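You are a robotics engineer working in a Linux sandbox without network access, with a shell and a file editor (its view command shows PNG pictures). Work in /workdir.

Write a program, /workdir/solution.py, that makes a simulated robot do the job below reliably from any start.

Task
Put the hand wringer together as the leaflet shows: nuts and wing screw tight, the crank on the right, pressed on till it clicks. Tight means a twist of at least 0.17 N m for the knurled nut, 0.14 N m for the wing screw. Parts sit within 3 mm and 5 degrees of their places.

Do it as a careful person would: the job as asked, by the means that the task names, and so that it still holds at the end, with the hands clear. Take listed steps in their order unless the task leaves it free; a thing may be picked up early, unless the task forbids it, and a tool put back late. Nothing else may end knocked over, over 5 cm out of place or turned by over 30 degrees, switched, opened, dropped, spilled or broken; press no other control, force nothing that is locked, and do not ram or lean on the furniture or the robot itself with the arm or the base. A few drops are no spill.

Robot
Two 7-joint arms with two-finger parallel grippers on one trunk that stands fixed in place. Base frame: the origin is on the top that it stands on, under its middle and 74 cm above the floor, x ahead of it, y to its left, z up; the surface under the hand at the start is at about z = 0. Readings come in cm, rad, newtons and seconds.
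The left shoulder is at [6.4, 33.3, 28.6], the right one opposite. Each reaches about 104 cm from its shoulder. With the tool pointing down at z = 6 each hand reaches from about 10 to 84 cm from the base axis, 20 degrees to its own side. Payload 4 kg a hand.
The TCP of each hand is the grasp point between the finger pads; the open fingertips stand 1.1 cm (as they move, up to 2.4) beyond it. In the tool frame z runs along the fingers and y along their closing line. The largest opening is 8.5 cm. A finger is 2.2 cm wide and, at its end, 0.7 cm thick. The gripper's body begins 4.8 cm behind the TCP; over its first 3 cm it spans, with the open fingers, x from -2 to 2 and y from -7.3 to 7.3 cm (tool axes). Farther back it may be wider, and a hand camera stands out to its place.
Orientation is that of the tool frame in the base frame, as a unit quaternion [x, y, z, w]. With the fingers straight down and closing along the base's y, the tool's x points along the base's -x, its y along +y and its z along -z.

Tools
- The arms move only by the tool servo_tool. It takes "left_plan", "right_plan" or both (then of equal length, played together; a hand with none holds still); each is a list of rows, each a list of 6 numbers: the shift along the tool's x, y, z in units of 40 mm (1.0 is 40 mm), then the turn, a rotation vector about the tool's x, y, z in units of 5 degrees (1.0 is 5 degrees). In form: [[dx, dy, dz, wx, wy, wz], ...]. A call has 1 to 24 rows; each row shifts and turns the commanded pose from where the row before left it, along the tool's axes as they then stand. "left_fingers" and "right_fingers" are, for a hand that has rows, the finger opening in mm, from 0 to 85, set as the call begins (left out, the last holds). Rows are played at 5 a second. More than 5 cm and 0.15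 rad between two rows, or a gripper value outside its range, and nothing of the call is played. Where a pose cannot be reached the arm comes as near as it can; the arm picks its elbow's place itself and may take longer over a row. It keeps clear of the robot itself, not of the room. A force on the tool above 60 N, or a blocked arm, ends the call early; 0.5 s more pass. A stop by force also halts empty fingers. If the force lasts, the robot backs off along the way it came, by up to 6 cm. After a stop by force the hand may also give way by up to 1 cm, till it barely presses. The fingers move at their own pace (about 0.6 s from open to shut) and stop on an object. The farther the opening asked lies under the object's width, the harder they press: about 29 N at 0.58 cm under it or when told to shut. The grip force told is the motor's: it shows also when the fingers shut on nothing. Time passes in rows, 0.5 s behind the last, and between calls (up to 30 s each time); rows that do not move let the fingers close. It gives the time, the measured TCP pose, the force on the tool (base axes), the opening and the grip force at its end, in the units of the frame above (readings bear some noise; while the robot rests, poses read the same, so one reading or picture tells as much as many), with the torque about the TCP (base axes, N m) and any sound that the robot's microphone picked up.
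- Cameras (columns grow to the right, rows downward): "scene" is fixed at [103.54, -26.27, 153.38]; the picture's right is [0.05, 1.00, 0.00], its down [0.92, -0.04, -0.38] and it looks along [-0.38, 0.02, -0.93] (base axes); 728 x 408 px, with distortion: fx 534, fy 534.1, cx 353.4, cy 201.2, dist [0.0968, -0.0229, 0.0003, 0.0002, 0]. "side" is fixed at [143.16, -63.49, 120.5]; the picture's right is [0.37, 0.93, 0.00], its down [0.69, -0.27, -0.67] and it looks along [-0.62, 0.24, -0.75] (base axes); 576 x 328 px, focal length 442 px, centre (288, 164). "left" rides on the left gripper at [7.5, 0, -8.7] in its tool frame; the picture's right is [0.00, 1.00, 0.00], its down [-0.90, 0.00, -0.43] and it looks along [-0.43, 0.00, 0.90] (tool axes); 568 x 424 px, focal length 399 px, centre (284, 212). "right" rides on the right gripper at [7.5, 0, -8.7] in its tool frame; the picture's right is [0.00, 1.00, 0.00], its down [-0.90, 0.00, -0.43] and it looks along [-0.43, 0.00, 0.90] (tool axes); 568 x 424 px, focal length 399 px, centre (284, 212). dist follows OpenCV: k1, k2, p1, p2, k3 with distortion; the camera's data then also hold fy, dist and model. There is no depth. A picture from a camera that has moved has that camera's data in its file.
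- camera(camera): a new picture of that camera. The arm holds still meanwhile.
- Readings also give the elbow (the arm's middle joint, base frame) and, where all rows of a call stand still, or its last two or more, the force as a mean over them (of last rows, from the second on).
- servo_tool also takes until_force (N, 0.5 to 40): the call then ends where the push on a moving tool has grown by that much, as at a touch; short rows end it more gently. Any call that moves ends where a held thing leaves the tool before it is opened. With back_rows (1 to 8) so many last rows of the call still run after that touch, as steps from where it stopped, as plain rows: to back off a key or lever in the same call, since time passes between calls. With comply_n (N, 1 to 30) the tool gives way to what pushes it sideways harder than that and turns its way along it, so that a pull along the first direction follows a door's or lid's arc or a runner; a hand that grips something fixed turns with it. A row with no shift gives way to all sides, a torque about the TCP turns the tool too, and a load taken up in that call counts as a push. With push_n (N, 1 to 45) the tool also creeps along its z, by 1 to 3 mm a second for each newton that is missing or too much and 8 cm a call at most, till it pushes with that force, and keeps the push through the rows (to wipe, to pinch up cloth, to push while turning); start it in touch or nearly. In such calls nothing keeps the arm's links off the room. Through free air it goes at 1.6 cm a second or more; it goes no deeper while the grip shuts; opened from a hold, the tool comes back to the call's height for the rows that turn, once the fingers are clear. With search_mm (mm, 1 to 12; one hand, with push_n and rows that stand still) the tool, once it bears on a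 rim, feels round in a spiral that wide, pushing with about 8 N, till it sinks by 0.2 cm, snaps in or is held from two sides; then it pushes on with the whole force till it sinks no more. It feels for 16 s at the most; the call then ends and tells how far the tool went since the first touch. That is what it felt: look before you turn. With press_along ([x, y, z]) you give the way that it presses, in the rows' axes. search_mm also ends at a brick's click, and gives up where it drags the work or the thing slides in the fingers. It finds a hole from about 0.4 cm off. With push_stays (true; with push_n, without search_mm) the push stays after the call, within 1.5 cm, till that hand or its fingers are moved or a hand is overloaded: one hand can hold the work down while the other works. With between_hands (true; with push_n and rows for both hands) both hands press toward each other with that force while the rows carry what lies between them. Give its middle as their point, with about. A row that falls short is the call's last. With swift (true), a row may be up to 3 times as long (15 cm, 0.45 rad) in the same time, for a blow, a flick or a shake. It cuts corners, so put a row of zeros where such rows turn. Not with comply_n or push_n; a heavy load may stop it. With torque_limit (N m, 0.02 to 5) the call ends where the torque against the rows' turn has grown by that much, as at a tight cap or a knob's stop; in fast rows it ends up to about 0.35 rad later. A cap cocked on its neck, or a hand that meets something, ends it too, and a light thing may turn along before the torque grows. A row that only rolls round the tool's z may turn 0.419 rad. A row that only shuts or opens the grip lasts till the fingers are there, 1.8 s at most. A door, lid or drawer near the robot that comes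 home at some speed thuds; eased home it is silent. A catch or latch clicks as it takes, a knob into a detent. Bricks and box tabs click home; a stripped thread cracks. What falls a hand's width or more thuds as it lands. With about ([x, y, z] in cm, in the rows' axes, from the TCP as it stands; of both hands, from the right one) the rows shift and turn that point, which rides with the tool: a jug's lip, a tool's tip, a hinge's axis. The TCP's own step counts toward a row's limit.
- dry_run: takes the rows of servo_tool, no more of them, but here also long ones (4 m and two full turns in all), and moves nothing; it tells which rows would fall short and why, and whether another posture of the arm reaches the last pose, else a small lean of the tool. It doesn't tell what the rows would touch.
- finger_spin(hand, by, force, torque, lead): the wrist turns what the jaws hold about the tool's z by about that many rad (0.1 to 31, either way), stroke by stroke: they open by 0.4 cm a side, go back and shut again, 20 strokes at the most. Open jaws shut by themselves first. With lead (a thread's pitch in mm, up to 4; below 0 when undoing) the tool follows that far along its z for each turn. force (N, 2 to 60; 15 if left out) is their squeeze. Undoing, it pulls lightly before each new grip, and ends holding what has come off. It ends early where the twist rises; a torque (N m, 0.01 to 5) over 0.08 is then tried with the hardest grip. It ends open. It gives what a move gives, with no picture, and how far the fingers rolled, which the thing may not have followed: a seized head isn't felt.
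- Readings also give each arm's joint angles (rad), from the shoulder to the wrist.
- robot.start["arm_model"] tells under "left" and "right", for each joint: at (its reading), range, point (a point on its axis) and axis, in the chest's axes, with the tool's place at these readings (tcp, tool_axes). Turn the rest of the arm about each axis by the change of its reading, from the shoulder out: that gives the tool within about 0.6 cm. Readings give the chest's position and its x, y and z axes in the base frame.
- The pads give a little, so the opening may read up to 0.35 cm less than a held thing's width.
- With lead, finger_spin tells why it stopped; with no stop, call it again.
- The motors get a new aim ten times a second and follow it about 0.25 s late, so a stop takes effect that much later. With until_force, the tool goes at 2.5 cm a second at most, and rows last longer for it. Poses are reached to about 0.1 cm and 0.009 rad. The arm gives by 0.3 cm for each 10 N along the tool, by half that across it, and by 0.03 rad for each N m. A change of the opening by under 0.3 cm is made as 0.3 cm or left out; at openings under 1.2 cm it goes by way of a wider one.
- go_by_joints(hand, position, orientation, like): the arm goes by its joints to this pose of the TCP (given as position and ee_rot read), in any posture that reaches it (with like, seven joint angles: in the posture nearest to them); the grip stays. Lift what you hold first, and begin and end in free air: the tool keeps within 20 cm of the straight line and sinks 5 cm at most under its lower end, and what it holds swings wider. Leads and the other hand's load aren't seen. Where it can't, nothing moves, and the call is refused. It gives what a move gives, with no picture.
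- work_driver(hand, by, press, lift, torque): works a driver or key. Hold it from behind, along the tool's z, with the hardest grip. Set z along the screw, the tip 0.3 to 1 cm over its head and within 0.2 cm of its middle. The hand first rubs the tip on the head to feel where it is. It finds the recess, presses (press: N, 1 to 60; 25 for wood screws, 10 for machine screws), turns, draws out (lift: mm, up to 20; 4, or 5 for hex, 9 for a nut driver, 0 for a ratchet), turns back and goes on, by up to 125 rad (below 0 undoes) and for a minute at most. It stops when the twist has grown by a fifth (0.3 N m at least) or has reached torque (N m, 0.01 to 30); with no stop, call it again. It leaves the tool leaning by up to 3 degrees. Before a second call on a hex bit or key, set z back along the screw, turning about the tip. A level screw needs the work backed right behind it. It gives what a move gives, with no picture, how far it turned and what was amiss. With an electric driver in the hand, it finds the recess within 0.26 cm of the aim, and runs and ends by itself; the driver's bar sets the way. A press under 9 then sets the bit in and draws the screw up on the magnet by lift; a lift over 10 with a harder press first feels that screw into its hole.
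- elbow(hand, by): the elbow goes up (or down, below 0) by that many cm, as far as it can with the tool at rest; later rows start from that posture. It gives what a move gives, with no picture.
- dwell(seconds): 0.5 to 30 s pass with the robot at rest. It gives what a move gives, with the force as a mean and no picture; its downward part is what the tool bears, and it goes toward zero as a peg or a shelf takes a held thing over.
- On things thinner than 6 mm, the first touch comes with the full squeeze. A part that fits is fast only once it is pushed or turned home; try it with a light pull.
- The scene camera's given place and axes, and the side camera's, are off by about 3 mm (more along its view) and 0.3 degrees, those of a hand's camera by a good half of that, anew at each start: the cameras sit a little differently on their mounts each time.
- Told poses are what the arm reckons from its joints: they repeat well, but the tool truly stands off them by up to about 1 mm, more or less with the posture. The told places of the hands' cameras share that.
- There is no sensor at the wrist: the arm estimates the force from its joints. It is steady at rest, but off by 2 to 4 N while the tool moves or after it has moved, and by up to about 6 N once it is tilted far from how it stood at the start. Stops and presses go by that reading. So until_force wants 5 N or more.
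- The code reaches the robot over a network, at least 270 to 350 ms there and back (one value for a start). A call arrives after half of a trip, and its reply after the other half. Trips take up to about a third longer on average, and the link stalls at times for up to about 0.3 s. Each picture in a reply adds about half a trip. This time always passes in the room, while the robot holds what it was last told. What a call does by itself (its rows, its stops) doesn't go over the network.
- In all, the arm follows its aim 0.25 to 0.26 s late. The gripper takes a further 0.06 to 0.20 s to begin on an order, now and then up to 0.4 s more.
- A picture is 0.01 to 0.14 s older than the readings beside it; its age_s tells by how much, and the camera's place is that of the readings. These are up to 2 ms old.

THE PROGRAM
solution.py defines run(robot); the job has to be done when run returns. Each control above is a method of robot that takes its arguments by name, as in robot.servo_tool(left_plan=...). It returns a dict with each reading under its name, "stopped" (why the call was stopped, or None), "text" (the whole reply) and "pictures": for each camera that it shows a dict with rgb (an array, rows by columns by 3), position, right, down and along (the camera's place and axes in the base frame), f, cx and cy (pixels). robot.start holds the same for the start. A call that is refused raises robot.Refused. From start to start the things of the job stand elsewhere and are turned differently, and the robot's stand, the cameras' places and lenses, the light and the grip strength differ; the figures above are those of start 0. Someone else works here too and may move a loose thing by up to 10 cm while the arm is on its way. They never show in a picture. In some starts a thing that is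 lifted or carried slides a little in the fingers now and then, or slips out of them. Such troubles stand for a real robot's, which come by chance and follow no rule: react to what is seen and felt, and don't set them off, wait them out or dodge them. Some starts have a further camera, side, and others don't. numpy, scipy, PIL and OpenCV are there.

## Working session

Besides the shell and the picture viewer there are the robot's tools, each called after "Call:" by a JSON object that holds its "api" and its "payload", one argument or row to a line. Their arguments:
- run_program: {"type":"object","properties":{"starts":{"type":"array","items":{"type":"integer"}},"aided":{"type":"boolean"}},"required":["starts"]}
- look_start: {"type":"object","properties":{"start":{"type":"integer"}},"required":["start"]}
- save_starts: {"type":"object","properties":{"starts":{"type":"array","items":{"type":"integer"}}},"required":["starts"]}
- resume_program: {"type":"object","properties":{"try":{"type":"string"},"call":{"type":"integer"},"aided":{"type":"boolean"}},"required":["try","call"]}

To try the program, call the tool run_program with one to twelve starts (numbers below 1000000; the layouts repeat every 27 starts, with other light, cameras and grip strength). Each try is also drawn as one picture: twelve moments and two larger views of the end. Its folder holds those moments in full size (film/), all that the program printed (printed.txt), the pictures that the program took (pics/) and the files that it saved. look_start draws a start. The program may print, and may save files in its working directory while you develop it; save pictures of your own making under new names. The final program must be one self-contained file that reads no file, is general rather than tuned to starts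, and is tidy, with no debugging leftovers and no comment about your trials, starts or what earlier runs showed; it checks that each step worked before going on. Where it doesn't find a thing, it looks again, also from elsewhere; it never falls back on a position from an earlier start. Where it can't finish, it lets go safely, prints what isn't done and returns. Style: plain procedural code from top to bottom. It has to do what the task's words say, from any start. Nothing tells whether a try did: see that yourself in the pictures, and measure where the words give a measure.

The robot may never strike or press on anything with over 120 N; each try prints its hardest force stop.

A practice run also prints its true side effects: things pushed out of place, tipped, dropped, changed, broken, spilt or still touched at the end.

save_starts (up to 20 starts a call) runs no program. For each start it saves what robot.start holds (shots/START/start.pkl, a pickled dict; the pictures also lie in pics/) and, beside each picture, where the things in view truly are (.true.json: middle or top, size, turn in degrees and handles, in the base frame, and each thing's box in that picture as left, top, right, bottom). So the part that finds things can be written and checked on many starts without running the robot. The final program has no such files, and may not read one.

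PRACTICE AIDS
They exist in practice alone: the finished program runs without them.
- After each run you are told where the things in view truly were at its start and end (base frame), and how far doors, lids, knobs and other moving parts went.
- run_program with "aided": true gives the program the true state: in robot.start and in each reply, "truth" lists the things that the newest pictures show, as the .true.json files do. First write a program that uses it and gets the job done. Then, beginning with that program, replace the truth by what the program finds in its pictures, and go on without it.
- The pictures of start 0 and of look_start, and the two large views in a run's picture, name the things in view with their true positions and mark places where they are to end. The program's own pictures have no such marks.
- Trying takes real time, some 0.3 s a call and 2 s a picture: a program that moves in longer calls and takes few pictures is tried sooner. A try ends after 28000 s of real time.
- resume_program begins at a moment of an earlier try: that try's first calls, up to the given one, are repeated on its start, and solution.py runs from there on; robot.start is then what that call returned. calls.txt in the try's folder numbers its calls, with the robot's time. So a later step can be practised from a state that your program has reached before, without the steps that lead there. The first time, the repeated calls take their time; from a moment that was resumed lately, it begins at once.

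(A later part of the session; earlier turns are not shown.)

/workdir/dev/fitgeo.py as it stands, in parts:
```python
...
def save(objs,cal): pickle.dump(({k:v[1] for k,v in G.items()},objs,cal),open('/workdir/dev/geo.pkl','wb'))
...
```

Call:
{"api": "run_program", "payload": {
  "starts": [87,92,93,94,95,96,97,98,99,100,101,102]
}}

```text
start 87: the program ran to its end; ended at 2569 s after 1008 calls; force stops 0; side effects: none; picture: runs/040_start87/film.png
truly, at the start (base frame, cm): drip pan middle [29.2, 7.7, 0.8], turned 135.0 degrees; bearing block middle [18.3, -36.9, 2.8], turned 115.0 degrees; bearing block middle [16.6, -21.9, 2.8], turned 151.0 degrees; long roller middle [67.3, -40.2, 2.2], turned -135.0 degrees; short roller middle [42.6, -15.4, 2.2], turned -135.0 degrees; pressure block middle [24.3, -20.1, 1.5], turned 146.0 degrees; pressure block middle [19.0, -12.8, 1.5], turned 139.0 degrees; coil spring middle [13.8, -11.6, 1.1], turned 132.0 degrees; coil spring middle [11.6, -8.7, 1.1], turned 165.0 degrees; pressure bar middle [53.1, -12.8, 0.8], turned 133.0 degrees; thrust pad middle [28.1, -16.8, 0.5], turned 129.0 degrees; top bar middle [74.3, -36.9, 1.0], turned 135.0 degrees; feed board middle [66.7, -52.2, 0.6], turned 126.0 degrees; feed board middle [59.0, -58.4, 0.6], turned 136.0 degrees; knurled nut middle [5.2, -23.2, 0.8], turned 168.0 degrees; knurled nut middle [19.5, 1.0, 0.8], turned 148.0 degrees
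truly, at the end (base frame, cm): drip pan middle [39.6, -31.1, 6.3], turned 135.0 degrees; bearing block middle [30.3, -21.9, 10.7], turned 135.0 degrees; bearing block middle [48.7, -40.3, 10.7], turned 135.0 degrees; long roller middle [38.9, -30.4, 9.7], turned -135.0 degrees; short roller middle [39.5, -31.1, 13.3], turned -135.0 degrees; pressure block middle [30.4, -21.9, 15.2], turned -45.0 degrees; pressure block middle [48.8, -40.3, 15.2], turned 135.0 degrees; coil spring middle [48.8, -40.2, 16.6], turned 71.0 degrees; coil spring middle [30.5, -21.8, 16.6], turned 86.0 degrees; pressure bar middle [39.6, -31.1, 18.5], turned 135.0 degrees; thrust pad middle [39.6, -31.1, 19.2], turned 25.0 degrees; top bar middle [39.6, -31.1, 21.5], turned 135.0 degrees; feed board middle [35.2, -35.5, 10.8], turned 135.0 degrees; feed board middle [44.0, -26.7, 10.8], turned 135.0 degrees; knurled nut middle [50.4, -38.7, 22.5], turned 115.0 degrees; knurled nut middle [28.8, -23.5, 22.5], turned 54.0 degrees
The wringer is put together.

start 92: the program ran to its end; ended at 2129 s after 819 calls; force stops 0; side effects: none; picture: runs/040_start92/film.png
truly, at the start (base frame, cm): drip pan middle [30.7, 10.2, 0.8], turned 135.0 degrees; bearing block middle [12.3, -27.3, 2.8], turned 137.0 degrees; bearing block middle [17.8, -28.9, 2.8], turned 120.0 degrees; long roller middle [67.3, -40.2, 2.2], turned -135.0 degrees; short roller middle [42.6, -15.4, 2.2], turned -135.0 degrees; pressure block middle [22.0, -17.5, 1.5], turned 152.0 degrees; pressure block middle [14.7, -20.9, 1.5], turned 154.0 degrees; coil spring middle [13.2, -9.0, 1.1], turned 109.0 degrees; coil spring middle [9.3, -13.4, 1.1], turned 98.0 degrees; pressure bar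 middle [54.2, -11.7, 0.8], turned 141.0 degrees; thrust pad middle [29.9, -10.7, 0.5], turned 120.0 degrees; top bar middle [78.2, -37.2, 1.0], turned 131.0 degrees; feed board middle [66.8, -50.7, 0.6], turned 131.0 degrees; feed board middle [54.3, -54.8, 0.6], turned 156.0 degrees; knurled nut middle [5.6, -20.7, 0.8], turned 106.0 degrees; knurled nut middle [18.5, 3.8, 0.8], turned 110.0 degrees
truly, at the end (base frame, cm): drip pan middle [39.6, -31.2, 6.3], turned 136.0 degrees; bearing block middle [30.4, -21.9, 10.7], turned 135.0 degrees; bearing block middle [48.7, -40.3, 10.7], turned -45.0 degrees; long roller middle [39.0, -30.5, 9.7], turned -135.0 degrees; short roller middle [39.6, -31.2, 13.3], turned -135.0 degrees; pressure block middle [48.8, -40.3, 15.2], turned 135.0 degrees; pressure block middle [30.4, -21.9, 15.2], turned -45.0 degrees; pressure bar middle [39.6, -31.1, 18.5], turned 135.0 degrees; thrust pad middle [39.6, -31.0, 19.2], turned 107.0 degrees; top bar middle [39.6, -31.1, 21.5], turned 135.0 degrees; feed board middle [35.2, -35.5, 10.8], turned 135.0 degrees; feed board middle [44.0, -26.7, 10.8], turned 135.0 degrees; knurled nut middle [50.4, -38.7, 22.5], turned 20.0 degrees; knurled nut middle [28.8, -23.5, 22.5], turned 44.0 degrees; wing screw middle [39.6, -31.1, 22.4], turned 165.0 degrees; crank handle middle [26.5, -17.8, 6.3], turned -135.0 degrees
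The wringer is put together.

start 93: the program ran to its end; ended at 2637 s after 1068 calls; force stops 0; side effects: none; picture: runs/040_start93/film.png
truly, at the start (base frame, cm): drip pan middle [34.8, 4.7, 0.8], turned 144.0 degrees; bearing block middle [20.3, -35.6, 2.8], turned 126.0 degrees; bearing block middle [12.1, -25.8, 2.8], turned 149.0 degrees; long roller middle [67.3, -40.2, 2.2], turned -135.0 degrees; short roller middle [42.6, -15.4, 2.2], turned -135.0 degrees; pressure block middle [20.1, -18.4, 1.5], turned 148.0 degrees; pressure block middle [19.3, -25.3, 1.5], turned 135.0 degrees; coil spring middle [12.7, -18.1, 1.1], turned 107.0 degrees; coil spring middle [15.0, -7.7, 1.1], turned 120.0 degrees; pressure bar middle [54.1, -15.9, 0.8], turned 127.0 degrees; thrust pad middle [29.3, -10.7, 0.5], turned 126.0 degrees; top bar middle [77.6, -39.6, 1.0], turned 137.0 degrees; feed board middle [65.2, -49.7, 0.6], turned 127.0 degrees; feed board middle [59.6, -57.4, 0.6], turned 131.0 degrees; knurled nut middle [9.7, -13.2, 0.8], turned 102.0 degrees; knurled nut middle [19.5, 10.2, 0.8], turned 164.0 degrees
truly, at the end (base frame, cm): drip pan middle [39.6, -31.1, 6.3], turned 136.0 degrees; bearing block middle [48.8, -40.3, 10.7], turned 135.0 degrees; bearing block middle [30.4, -21.9, 10.7], turned 135.0 degrees; long roller middle [39.0, -30.4, 9.7], turned -135.0 degrees; short roller middle [39.6, -31.2, 13.3], turned -135.0 degrees; pressure block middle [30.4, -21.9, 15.2], turned 135.0 degrees; pressure block middle [48.8, -40.3, 15.2], turned -45.0 degrees; coil spring middle [30.5, -21.9, 16.6], turned 78.0 degrees; pressure bar middle [39.6, -31.1, 18.5], turned 135.0 degrees; thrust pad middle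 [39.7, -31.0, 19.2], turned 103.0 degrees; top bar middle [39.7, -31.1, 21.5], turned 135.0 degrees; feed board middle [44.0, -26.7, 10.8], turned 135.0 degrees; feed board middle [35.2, -35.5, 10.8], turned 135.0 degrees; knurled nut middle [50.4, -38.7, 22.5], turned 33.0 degrees; knurled nut middle [28.8, -23.5, 22.5], turned 106.0 degrees; wing screw middle [39.7, -31.1, 22.4], turned 164.0 degrees
The wringer is put together.

start 94: the program ran to its end; ended at 2225 s after 861 calls; force stops 0; side effects: none; picture: runs/040_start94/film.png
truly, at the start (base frame, cm): drip pan middle [30.0, 10.5, 0.8], turned 141.0 degrees; bearing block middle [21.6, -29.7, 2.8], turned 137.0 degrees; bearing block middle [12.6, -21.7, 2.8], turned 120.0 degrees; long roller middle [67.3, -40.2, 2.2], turned -135.0 degrees; short roller middle [42.6, -15.4, 2.2], turned -135.0 degrees; pressure block middle [21.8, -20.3, 1.5], turned 114.0 degrees; pressure block middle [12.9, -13.5, 1.5], turned 114.0 degrees; coil spring middle [7.1, -16.7, 1.1], turned 108.0 degrees; coil spring middle [16.1, 3.2, 1.1], turned 119.0 degrees; pressure bar middle [53.2, -9.9, 0.8], turned 132.0 degrees; thrust pad middle [30.8, -14.7, 0.5], turned 142.0 degrees; top bar middle [79.4, -40.6, 1.0], turned 134.0 degrees; feed board middle [63.2, -46.8, 0.6], turned 140.0 degrees; feed board middle [58.3, -55.6, 0.6], turned 132.0 degrees; knurled nut middle [8.3, -25.1, 0.8], turned 166.0 degrees; knurled nut middle [18.5, 9.1, 0.8], turned 170.0 degrees
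truly, at the end (base frame, cm): 
The wringer is put together.

start 95: the program ran to its end; ended at 2324 s after 909 calls; force stops 0; side effects: none; picture: runs/040_start95/film.png
truly, at the start (base frame, cm): drip pan middle [32.8, 9.4, 0.8], turned 135.0 degrees; bearing block middle [20.7, -36.8, 2.8], turned 157.0 degrees; bearing block middle [17.5, -24.3, 2.8], turned 101.0 degrees; long roller middle [67.3, -40.2, 2.2], turned -135.0 degrees; short roller middle [42.6, -15.4, 2.2], turned -135.0 degrees; pressure block middle [24.7, -20.4, 1.5], turned 110.0 degrees; pressure block middle [19.1, -14.8, 1.5], turned 160.0 degrees; coil spring middle [16.6, -9.4, 1.1], turned 109.0 degrees; coil spring middle [11.9, -5.3, 1.1], turned 126.0 degrees; pressure bar middle [52.1, -11.2, 0.8], turned 136.0 degrees; thrust pad middle [23.0, -11.6, 0.5], turned 135.0 degrees; top bar middle [78.6, -40.1, 1.0], turned 135.0 degrees; feed board middle [68.1, -53.9, 0.6], turned 135.0 degrees; feed board middle [60.8, -56.9, 0.6], turned 135.0 degrees; knurled nut middle [3.2, -23.5, 0.8], turned 175.0 degrees; knurled nut middle [15.5, 4.6, 0.8], turned 169.0 degrees
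truly, at the end (base frame, cm): drip pan middle [39.7, -31.2, 6.3], turned 135.0 degrees; bearing block middle [48.8, -40.3, 10.7], turned 135.0 degrees; bearing block middle [30.4, -21.9, 10.7], turned 135.0 degrees; long roller middle [38.9, -30.4, 9.7], turned -135.0 degrees; short roller middle [39.6, -31.1, 13.3], turned -135.0 degrees; pressure block middle [30.4, -21.9, 15.2], turned 135.0 degrees; pressure block middle [48.8, -40.3, 15.2], turned 135.0 degrees; coil spring middle [48.7, -40.4, 16.6], turned 103.0 degrees; coil spring middle [30.4, -22.1, 16.6], turned 73.0 degrees; pressure bar middle [39.5, -31.1, 18.5], turned 135.0 degrees; thrust pad middle [39.5, -31.1, 19.2], turned 105.0 degrees; top bar middle [39.6, -31.1, 21.5], turned 135.0 degrees; feed board middle [35.2, -35.5, 10.8], turned 135.0 degrees; feed board middle [43.9, -26.7, 10.8], turned 135.0 degrees; knurled nut middle [50.4, -38.7, 22.5], turned -128.0 degrees; knurled nut middle [28.8, -23.5, 22.5], turned 122.0 degrees
The wringer is put together.

start 96: the program ran to its end; ended at 2427 s after 951 calls; force stops 0; side effects: none; picture: runs/040_start96/film.png
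truly, at the start (base frame, cm): drip pan middle [27.2, 11.3, 0.8], turned 133.0 degrees; bearing block middle [20.9, -32.2, 2.8], turned 102.0 degrees; bearing block middle [13.8, -13.7, 2.8], turned 108.0 degrees; long roller middle [67.3, -40.2, 2.2], turned -135.0 degrees; short roller middle [42.6, -15.4, 2.2], turned -135.0 degrees; pressure block middle [26.3, -17.3, 1.5], turned 165.0 degrees; pressure block middle [17.9, -9.5, 1.5], turned 134.0 degrees; coil spring middle [15.6, -20.4, 1.1], turned 115.0 degrees; coil spring middle [0.9, -12.0, 1.1], turned 98.0 degrees; pressure bar middle [54.9, -12.2, 0.8], turned 130.0 degrees; thrust pad middle [28.1, -11.3, 0.5], turned 111.0 degrees; top bar middle [79.3, -36.8, 1.0], turned 136.0 degrees; feed board middle [66.7, -50.4, 0.6], turned 143.0 degrees; feed board middle [60.9, -56.8, 0.6], turned 132.0 degrees; knurled nut middle [7.8, -22.1, 0.8], turned 151.0 degrees; knurled nut middle [17.2, 7.2, 0.8], turned 161.0 degrees
truly, at the end (base frame, cm): drip pan middle [39.6, -31.1, 6.3], turned 135.0 degrees; bearing block middle [48.7, -40.3, 10.7], turned 135.0 degrees; bearing block middle [30.4, -21.9, 10.7], turned 135.0 degrees; long roller middle [38.9, -30.5, 9.7], turned -135.0 degrees; short roller middle [39.6, -31.1, 13.3], turned -135.0 degrees; pressure block middle [30.4, -21.9, 15.2], turned -45.0 degrees; pressure block middle [48.8, -40.3, 15.2], turned 135.0 degrees; pressure bar middle [39.5, -31.1, 18.5], turned 135.0 degrees; thrust pad middle [39.5, -31.1, 19.2], turned 93.0 degrees; top bar middle [39.7, -31.1, 21.5], turned 135.0 degrees; feed board middle [43.9, -26.7, 10.8], turned 135.0 degrees; feed board middle [35.3, -35.5, 10.8], turned 135.0 degrees; knurled nut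 middle [28.8, -23.5, 22.5], turned 113.0 degrees; knurled nut middle [50.4, -38.7, 22.5], turned 95.0 degrees; wing screw middle [39.7, -31.1, 22.4], turned 167.0 degrees; crank handle middle [26.4, -17.9, 6.3], turned -135.0 degrees
The wringer is put together.

start 97: the program ran to its end; ended at 2736 s after 1068 calls; force stops 0; side effects: none; picture: runs/040_start97/film.png
truly, at the start (base frame, cm): drip pan middle [29.3, 12.0, 0.8], turned 138.0 degrees; bearing block middle [19.1, -23.0, 2.8], turned 128.0 degrees; bearing block middle [13.2, -26.2, 2.8], turned 111.0 degrees; long roller middle [67.3, -40.2, 2.2], turned -135.0 degrees; short roller middle [42.6, -15.4, 2.2], turned -135.0 degrees; pressure block middle [24.8, -16.6, 1.5], turned 137.0 degrees; pressure block middle [15.5, -18.6, 1.5], turned 131.0 degrees; coil spring middle [10.2, -17.2, 1.1], turned 145.0 degrees; coil spring middle [12.9, -10.3, 1.1], turned 138.0 degrees; pressure bar middle [52.1, -10.4, 0.8], turned 138.0 degrees; thrust pad middle [30.3, -12.2, 0.5], turned 140.0 degrees; top bar middle [75.6, -37.0, 1.0], turned 138.0 degrees; feed board middle [60.9, -46.8, 0.6], turned 140.0 degrees; feed board middle [55.7, -63.5, 0.6], turned 135.0 degrees; knurled nut middle [7.6, -22.0, 0.8], turned 102.0 degrees; knurled nut middle [21.2, 9.3, 0.8], turned 169.0 degrees
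truly, at the end (base frame, cm): drip pan middle [39.6, -31.1, 6.3], turned 135.0 degrees; bearing block middle [48.8, -40.3, 10.7], turned 135.0 degrees; bearing block middle [30.4, -21.9, 10.7], turned 135.0 degrees; long roller middle [38.8, -30.3, 9.7], turned -135.0 degrees; short roller middle [39.6, -31.0, 13.3], turned -135.0 degrees; pressure block middle [30.4, -21.9, 15.2], turned -45.0 degrees; pressure block middle [48.8, -40.3, 15.2], turned 135.0 degrees; pressure bar middle [39.6, -31.1, 18.5], turned 135.0 degrees; thrust pad middle [39.6, -31.1, 19.2], turned 63.0 degrees; top bar middle [39.7, -31.1, 21.5], turned 135.0 degrees; feed board middle [44.0, -26.7, 10.8], turned 135.0 degrees; feed board middle [35.2, -35.5, 10.8], turned 135.0 degrees; knurled nut middle [50.4, -38.7, 22.5], turned 54.0 degrees; knurled nut middle [28.8, -23.5, 22.5], turned 109.0 degrees; wing screw middle [39.7, -31.1, 22.4], turned 165.0 degrees; crank handle middle [26.3, -17.8, 6.3], turned -135.0 degrees
The wringer is put together.

start 98: the program ran to its end; ended at 2483 s after 961 calls; force stops 0; side effects: none; picture: runs/040_start98/film.png
truly, at the start (base frame, cm): drip pan middle [26.2, 11.2, 0.8], turned 137.0 degrees; bearing block middle [18.4, -25.8, 2.8], turned 138.0 degrees; bearing block middle [12.3, -23.7, 2.8], turned 135.0 degrees; long roller middle [67.3, -40.2, 2.2], turned -135.0 degrees; short roller middle [42.6, -15.4, 2.2], turned -135.0 degrees; pressure block middle [16.8, -17.7, 1.5], turned 121.0 degrees; pressure block middle [25.6, -19.7, 1.5], turned 121.0 degrees; coil spring middle [18.6, -8.3, 1.1], turned 143.0 degrees; coil spring middle [21.4, 3.9, 1.1], turned 133.0 degrees; pressure bar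 middle [52.9, -9.6, 0.8], turned 139.0 degrees; thrust pad middle [28.6, -12.5, 0.5], turned 143.0 degrees; top bar middle [77.4, -38.2, 1.0], turned 132.0 degrees; feed board middle [65.9, -49.6, 0.6], turned 143.0 degrees; feed board middle [61.8, -57.2, 0.6], turned 134.0 degrees; knurled nut middle [5.3, -18.9, 0.8], turned 111.0 degrees; knurled nut middle [9.5, 3.4, 0.8], turned 150.0 degrees
truly, at the end (base frame, cm): drip pan middle [39.6, -31.0, 6.3], turned 135.0 degrees; bearing block middle [48.8, -40.3, 10.7], turned 135.0 degrees; bearing block middle [30.4, -21.9, 10.7], turned 135.0 degrees; long roller middle [38.9, -30.4, 9.7], turned -135.0 degrees; short roller middle [39.6, -31.1, 13.3], turned -135.0 degrees; pressure block middle [48.8, -40.3, 15.2], turned 135.0 degrees; pressure block middle [30.4, -21.9, 15.2], turned -45.0 degrees; coil spring middle [30.4, -21.9, 16.6], turned 104.0 degrees; pressure bar middle [39.5, -31.1, 18.5], turned 135.0 degrees; thrust pad middle [39.5, -31.1, 19.2], turned 168.0 degrees; top bar middle [39.5, -31.1, 21.5], turned 135.0 degrees; feed board middle [43.9, -26.7, 10.8], turned 135.0 degrees; feed board middle [35.3, -35.5, 10.8], turned 135.0 degrees; knurled nut middle [50.4, -38.7, 22.5], turned 13.0 degrees; knurled nut middle [28.8, -23.5, 22.5], turned 94.0 degrees; wing screw middle [39.5, -31.1, 22.4], turned 167.0 degrees
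The wringer is put together.

start 99: the program ran to its end; ended at 2091 s after 793 calls; force stops 0; side effects: none; picture: runs/040_start99/film.png
truly, at the start (base frame, cm): drip pan middle [32.5, 7.1, 0.8], turned 127.0 degrees; bearing block middle [20.1, -23.7, 2.8], turned 108.0 degrees; bearing block middle [12.5, -14.0, 2.8], turned 133.0 degrees; long roller middle [67.3, -40.2, 2.2], turned -135.0 degrees; short roller middle [42.6, -15.4, 2.2], turned -135.0 degrees; pressure block middle [23.6, -17.2, 1.5], turned 122.0 degrees; pressure block middle [15.1, -18.8, 1.5], turned 125.0 degrees; coil spring middle [14.5, -5.2, 1.1], turned 116.0 degrees; coil spring middle [11.8, -8.8, 1.1], turned 126.0 degrees; pressure bar middle [52.6, -12.4, 0.8], turned 139.0 degrees; thrust pad middle [29.7, -14.1, 0.5], turned 166.0 degrees; top bar middle [74.5, -36.1, 1.0], turned 137.0 degrees; feed board middle [65.8, -51.0, 0.6], turned 133.0 degrees; feed board middle [46.0, -57.0, 0.6], turned 143.0 degrees; knurled nut middle [11.9, -26.0, 0.8], turned 133.0 degrees; knurled nut middle [8.7, 3.1, 0.8], turned 159.0 degrees
truly, at the end (base frame, cm): drip pan middle [39.6, -31.1, 6.3], turned 135.0 degrees; bearing block middle [30.4, -21.9, 10.7], turned 135.0 degrees; bearing block middle [48.8, -40.2, 10.7], turned 135.0 degrees; long roller middle [38.9, -30.4, 9.7], turned -135.0 degrees; short roller middle [39.4, -31.0, 13.2], turned -135.0 degrees; pressure block middle [30.4, -21.9, 15.2], turned 135.0 degrees; pressure block middle [48.8, -40.3, 15.2], turned 135.0 degrees; pressure bar middle [39.6, -31.0, 18.5], turned 135.0 degrees; thrust pad middle [39.6, -31.0, 19.2], turned 80.0 degrees; top bar middle [39.6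, -31.1, 21.5], turned 135.0 degrees; feed board middle [35.2, -35.5, 10.8], turned 135.0 degrees; feed board middle [44.0, -26.8, 10.8], turned 135.0 degrees; knurled nut middle [50.4, -38.7, 22.5], turned -161.0 degrees; knurled nut middle [28.8, -23.5, 22.5], turned 99.0 degrees; wing screw middle [39.6, -31.1, 22.4], turned 165.0 degrees; crank handle middle [26.3, -17.8, 6.3], turned -135.0 degrees
The wringer is put together.

start 100: the program ran to its end; ended at 2177 s after 796 calls; force stops 0; side effects: none; picture: runs/040_start100/film.png
truly, at the start (base frame, cm): drip pan middle [31.0, 6.9, 0.8], turned 129.0 degrees; bearing block middle [16.0, -25.3, 2.8], turned 108.0 degrees; bearing block middle [13.4, -18.9, 2.8], turned 142.0 degrees; long roller middle [67.3, -40.2, 2.2], turned -135.0 degrees; short roller middle [42.6, -15.4, 2.2], turned -135.0 degrees; pressure block middle [21.6, -19.9, 1.5], turned 119.0 degrees; pressure block middle [24.6, -14.6, 1.5], turned 122.0 degrees; coil spring middle [5.1, -14.3, 1.1], turned 129.0 degrees; coil spring middle [17.2, -8.6, 1.1], turned 161.0 degrees; pressure bar middle [54.1, -12.4, 0.8], turned 140.0 degrees; thrust pad middle [29.9, -11.0, 0.5], turned 121.0 degrees; top bar middle [76.5, -35.5, 1.0], turned 140.0 degrees; feed board middle [62.5, -46.0, 0.6], turned 131.0 degrees; feed board middle [55.9, -61.2, 0.6], turned 136.0 degrees; knurled nut middle [8.5, -23.9, 0.8], turned 129.0 degrees; knurled nut middle [14.2, 7.4, 0.8], turned 150.0 degrees
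truly, at the end (base frame, cm): drip pan middle [39.6, -31.1, 6.3], turned 135.0 degrees; bearing block middle [30.4, -21.9, 10.7], turned -45.0 degrees; bearing block middle [48.8, -40.3, 10.7], turned 135.0 degrees; long roller middle [39.0, -30.4, 9.7], turned -135.0 degrees; short roller middle [39.6, -31.2, 13.2], turned -135.0 degrees; pressure block middle [48.8, -40.3, 15.2], turned -45.0 degrees; pressure block middle [30.4, -21.9, 15.2], turned -45.0 degrees; pressure bar middle [39.6, -31.0, 18.5], turned 135.0 degrees; thrust pad middle [39.6, -31.0, 19.2], turned 95.0 degrees; top bar middle [39.7, -31.1, 21.5], turned 135.0 degrees; feed board middle [44.0, -26.7, 10.8], turned 135.0 degrees; feed board middle [35.1, -35.5, 10.8], turned 135.0 degrees; knurled nut middle [50.4, -38.7, 22.5], turned 84.0 degrees; knurled nut middle [28.8, -23.5, 22.5], turned 62.0 degrees; wing screw middle [39.7, -31.1, 22.4], turned 163.0 degrees; crank handle middle [26.4, -17.9, 6.3], turned -135.0 degrees
The wringer is put together.

start 101: the program ran to its end; ended at 3156 s after 1320 calls; force stops 0; side effects: none; picture: runs/040_start101/film.png
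truly, at the start (base frame, cm): drip pan middle [29.4, 9.5, 0.8], turned 126.0 degrees; bearing block middle [23.7, -33.6, 2.8], turned 164.0 degrees; bearing block middle [17.3, -24.6, 2.8], turned 144.0 degrees; long roller middle [67.3, -40.2, 2.2], turned -135.0 degrees; short roller middle [42.6, -15.4, 2.2], turned -135.0 degrees; pressure block middle [25.3, -18.4, 1.5], turned 114.0 degrees; pressure block middle [16.3, -12.5, 1.5], turned 103.0 degrees; coil spring middle [13.1, -5.3, 1.1], turned 101.0 degrees; coil spring middle [4.6, -14.2, 1.1], turned 149.0 degrees; pressure bar middle [55.7, -14.9, 0.8], turned 136.0 degrees; thrust pad middle [27.5, -11.5, 0.5], turned 159.0 degrees; top bar middle [78.6, -37.0, 1.0], turned 136.0 degrees; feed board middle [66.3, -50.6, 0.6], turned 143.0 degrees; feed board middle [59.7, -57.5, 0.6], turned 131.0 degrees; knurled nut middle [6.8, -23.1, 0.8], turned 106.0 degrees; knurled nut middle [15.9, 3.8, 0.8], turned 127.0 degrees
truly, at the end (base frame, cm): drip pan middle [39.6, -31.1, 6.3], turned 136.0 degrees; bearing block middle [48.7, -40.3, 10.7], turned 135.0 degrees; bearing block middle [30.4, -21.9, 10.7], turned 135.0 degrees; long roller middle [38.9, -30.5, 9.7], turned -135.0 degrees; short roller middle [39.7, -31.1, 13.3], turned -135.0 degrees; pressure block middle [30.4, -21.9, 15.2], turned 135.0 degrees; pressure block middle [48.7, -40.3, 15.2], turned 135.0 degrees; pressure bar middle [39.5, -31.1, 18.5], turned 135.0 degrees; thrust pad middle [39.5, -31.1, 19.2], turned 126.0 degrees; top bar middle [39.6, -31.1, 21.5], turned 135.0 degrees; feed board middle [43.9, -26.7, 10.8], turned 135.0 degrees; feed board middle [35.2, -35.5, 10.8], turned 135.0 degrees; knurled nut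 middle [50.4, -38.7, 22.5], turned -177.0 degrees; knurled nut middle [28.8, -23.5, 22.5], turned 31.0 degrees; wing screw middle [39.6, -31.1, 22.4], turned 174.0 degrees; crank handle middle [26.4, -17.9, 6.3], turned -135.0 degrees
The wringer is put together.

start 102: the program ran to its end; ended at 2122 s after 787 calls; force stops 0; side effects: none; picture: runs/040_start102/film.png
truly, at the start (base frame, cm): drip pan middle [32.7, 6.4, 0.8], turned 135.0 degrees; bearing block middle [17.4, -30.8, 2.8], turned 112.0 degrees; bearing block middle [20.7, -20.3, 2.8], turned 165.0 degrees; long roller middle [67.3, -40.2, 2.2], turned -135.0 degrees; short roller middle [42.6, -15.4, 2.2], turned -135.0 degrees; pressure block middle [25.6, -15.1, 1.5], turned 122.0 degrees; pressure block middle [18.6, -13.5, 1.5], turned 155.0 degrees; coil spring middle [15.8, -7.8, 1.1], turned 150.0 degrees; coil spring middle [9.0, -5.4, 1.1], turned 134.0 degrees; pressure bar middle [52.3, -13.3, 0.8], turned 137.0 degrees; thrust pad middle [27.0, -7.9, 0.5], turned 136.0 degrees; top bar middle [76.0, -36.0, 1.0], turned 131.0 degrees; feed board middle [62.6, -46.6, 0.6], turned 139.0 degrees; feed board middle [55.8, -53.0, 0.6], turned 133.0 degrees; knurled nut middle [7.0, -17.1, 0.8], turned 112.0 degrees; knurled nut middle [11.6, -9.3, 0.8], turned 141.0 degrees
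truly, at the end (base frame, cm): drip pan middle [39.6, -31.1, 6.3], turned 135.0 degrees; bearing block middle [30.4, -21.9, 10.7], turned -45.0 degrees; bearing block middle [48.8, -40.3, 10.7], turned 135.0 degrees; long roller middle [39.0, -30.4, 9.7], turned -135.0 degrees; short roller middle [39.6, -31.2, 13.3], turned -135.0 degrees; pressure block middle [30.4, -21.9, 15.2], turned 135.0 degrees; pressure block middle [48.8, -40.3, 15.2], turned 135.0 degrees; pressure bar middle [39.6, -31.1, 18.5], turned 135.0 degrees; thrust pad middle [39.6, -31.1, 19.2], turned 103.0 degrees; top bar middle [39.6, -31.2, 21.5], turned 135.0 degrees; feed board middle [43.9, -26.7, 10.8], turned 135.0 degrees; feed board middle [35.2, -35.5, 10.8], turned 135.0 degrees; knurled nut middle [28.8, -23.5, 22.5], turned 105.0 degrees; knurled nut middle [50.4, -38.7, 22.5], turned 97.0 degrees; wing screw middle [39.6, -31.2, 22.4], turned 164.0 degrees; crank handle middle [26.5, -17.9, 6.3], turned -135.0 degrees
The wringer is put together.
```

```bash
cd /workdir; ls runs/040_start94/film; python3 - <<'E'
from PIL import Image
import glob
for f in sorted(glob.glob('runs/040_start94/film/*')): print(f, Image.open(f).size)
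print(Image.open('runs/040_start94/film.png').size)
E
```

```text
00_0s.png
01_46s.png
02_120s.png
03_200s.png
04_312s.png
05_479s.png
06_737s.png
07_918s.png
08_1171s.png
09_1488s.png
10_1883s.png
11_2225s.png
runs/040_start94/film/00_0s.png (640, 400)
runs/040_start94/film/01_46s.png (640, 400)
runs/040_start94/film/02_120s.png (640, 400)
runs/040_start94/film/03_200s.png (640, 400)
runs/040_start94/film/04_312s.png (640, 400)
runs/040_start94/film/05_479s.png (640, 400)
runs/040_start94/film/06_737s.png (640, 400)
runs/040_start94/film/07_918s.png (640, 400)
runs/040_start94/film/08_1171s.png (640, 400)
runs/040_start94/film/09_1488s.png (640, 400)
runs/040_start94/film/10_1883s.png (640, 400)
runs/040_start94/film/11_2225s.png (640, 400)
(1280, 1000)
```

View /workdir/runs/040_start94/film.png

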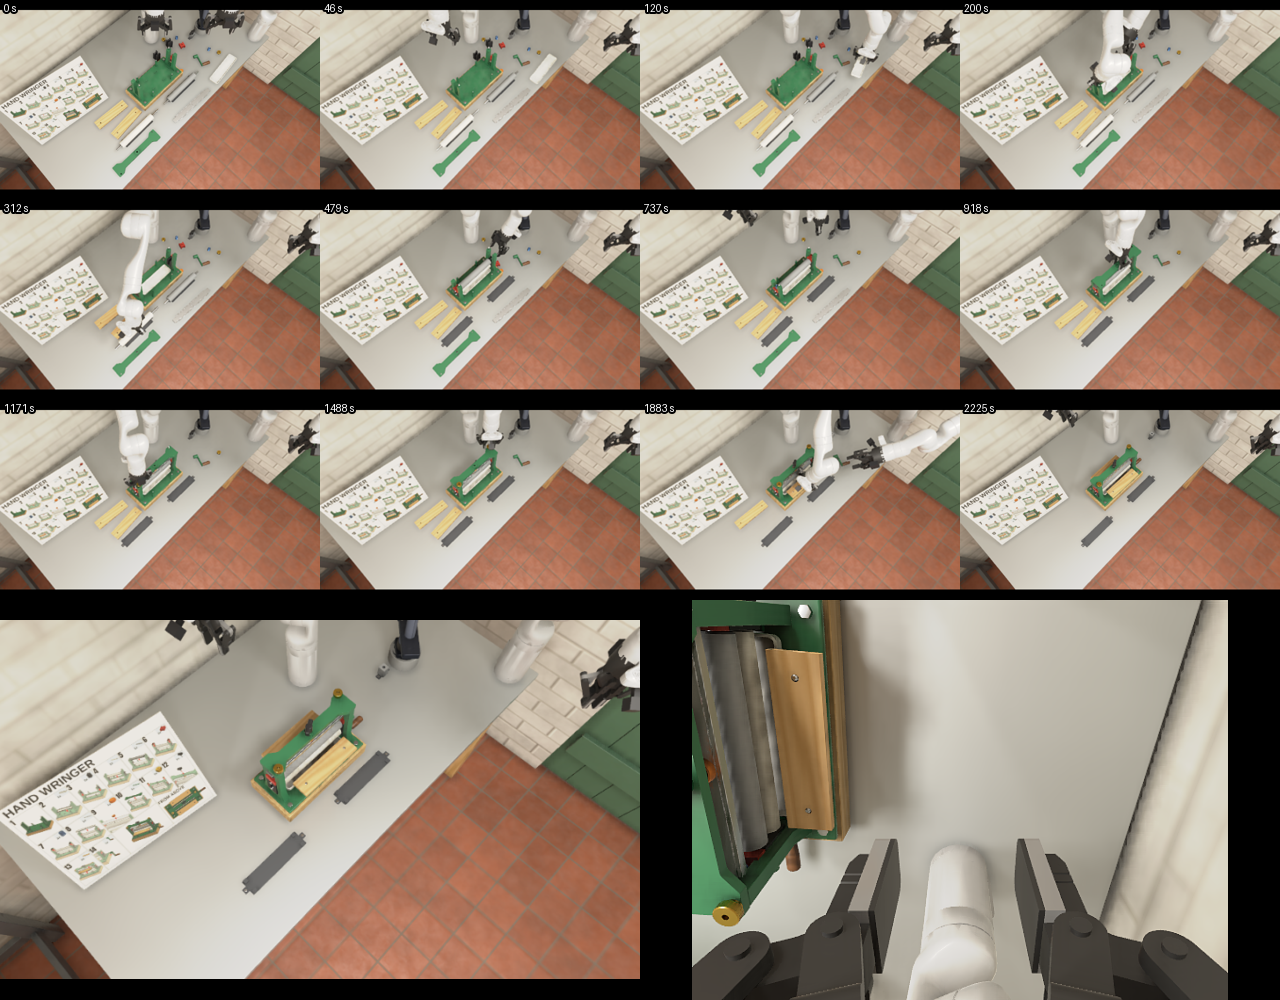

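```bash
cd /workdir; python3 - <<'E'
from PIL import Image, ImageDraw
import glob,os
starts=[87]+list(range(92,103))
m=Image.new('RGB',(4*480,3*400))
for i,s in enumerate(starts):
    im=Image.open(f'runs/040_start{s}/film.png').convert('RGB').crop((190,630,470,863)).resize((480,400),Image.LANCZOS)
    ImageDraw.Draw(im).text((5,5),str(s),fill=(255,0,255))
    m.paste(im,((i%4)*480,(i//4)*400))
m.save('v/a.png')
m=Image.new('RGB',(4*490,3*366))
for i,s in enumerate(starts):
    fs=sorted(glob.glob(f'runs/040_start{s}/pics/*.png'),key=lambda p:int(os.path.basename(p).split('_')[0]))
    im=Image.open(fs[-1]).convert('RGB').resize((490,366),Image.LANCZOS)
    ImageDraw.Draw(im).text((5,5),f'{s} {os.path.basename(fs[-1])}',fill=(255,0,255))
    m.paste(im,((i%4)*490,(i//4)*366))
m.save('v/b.png')
E
```

```text
(no output)
```

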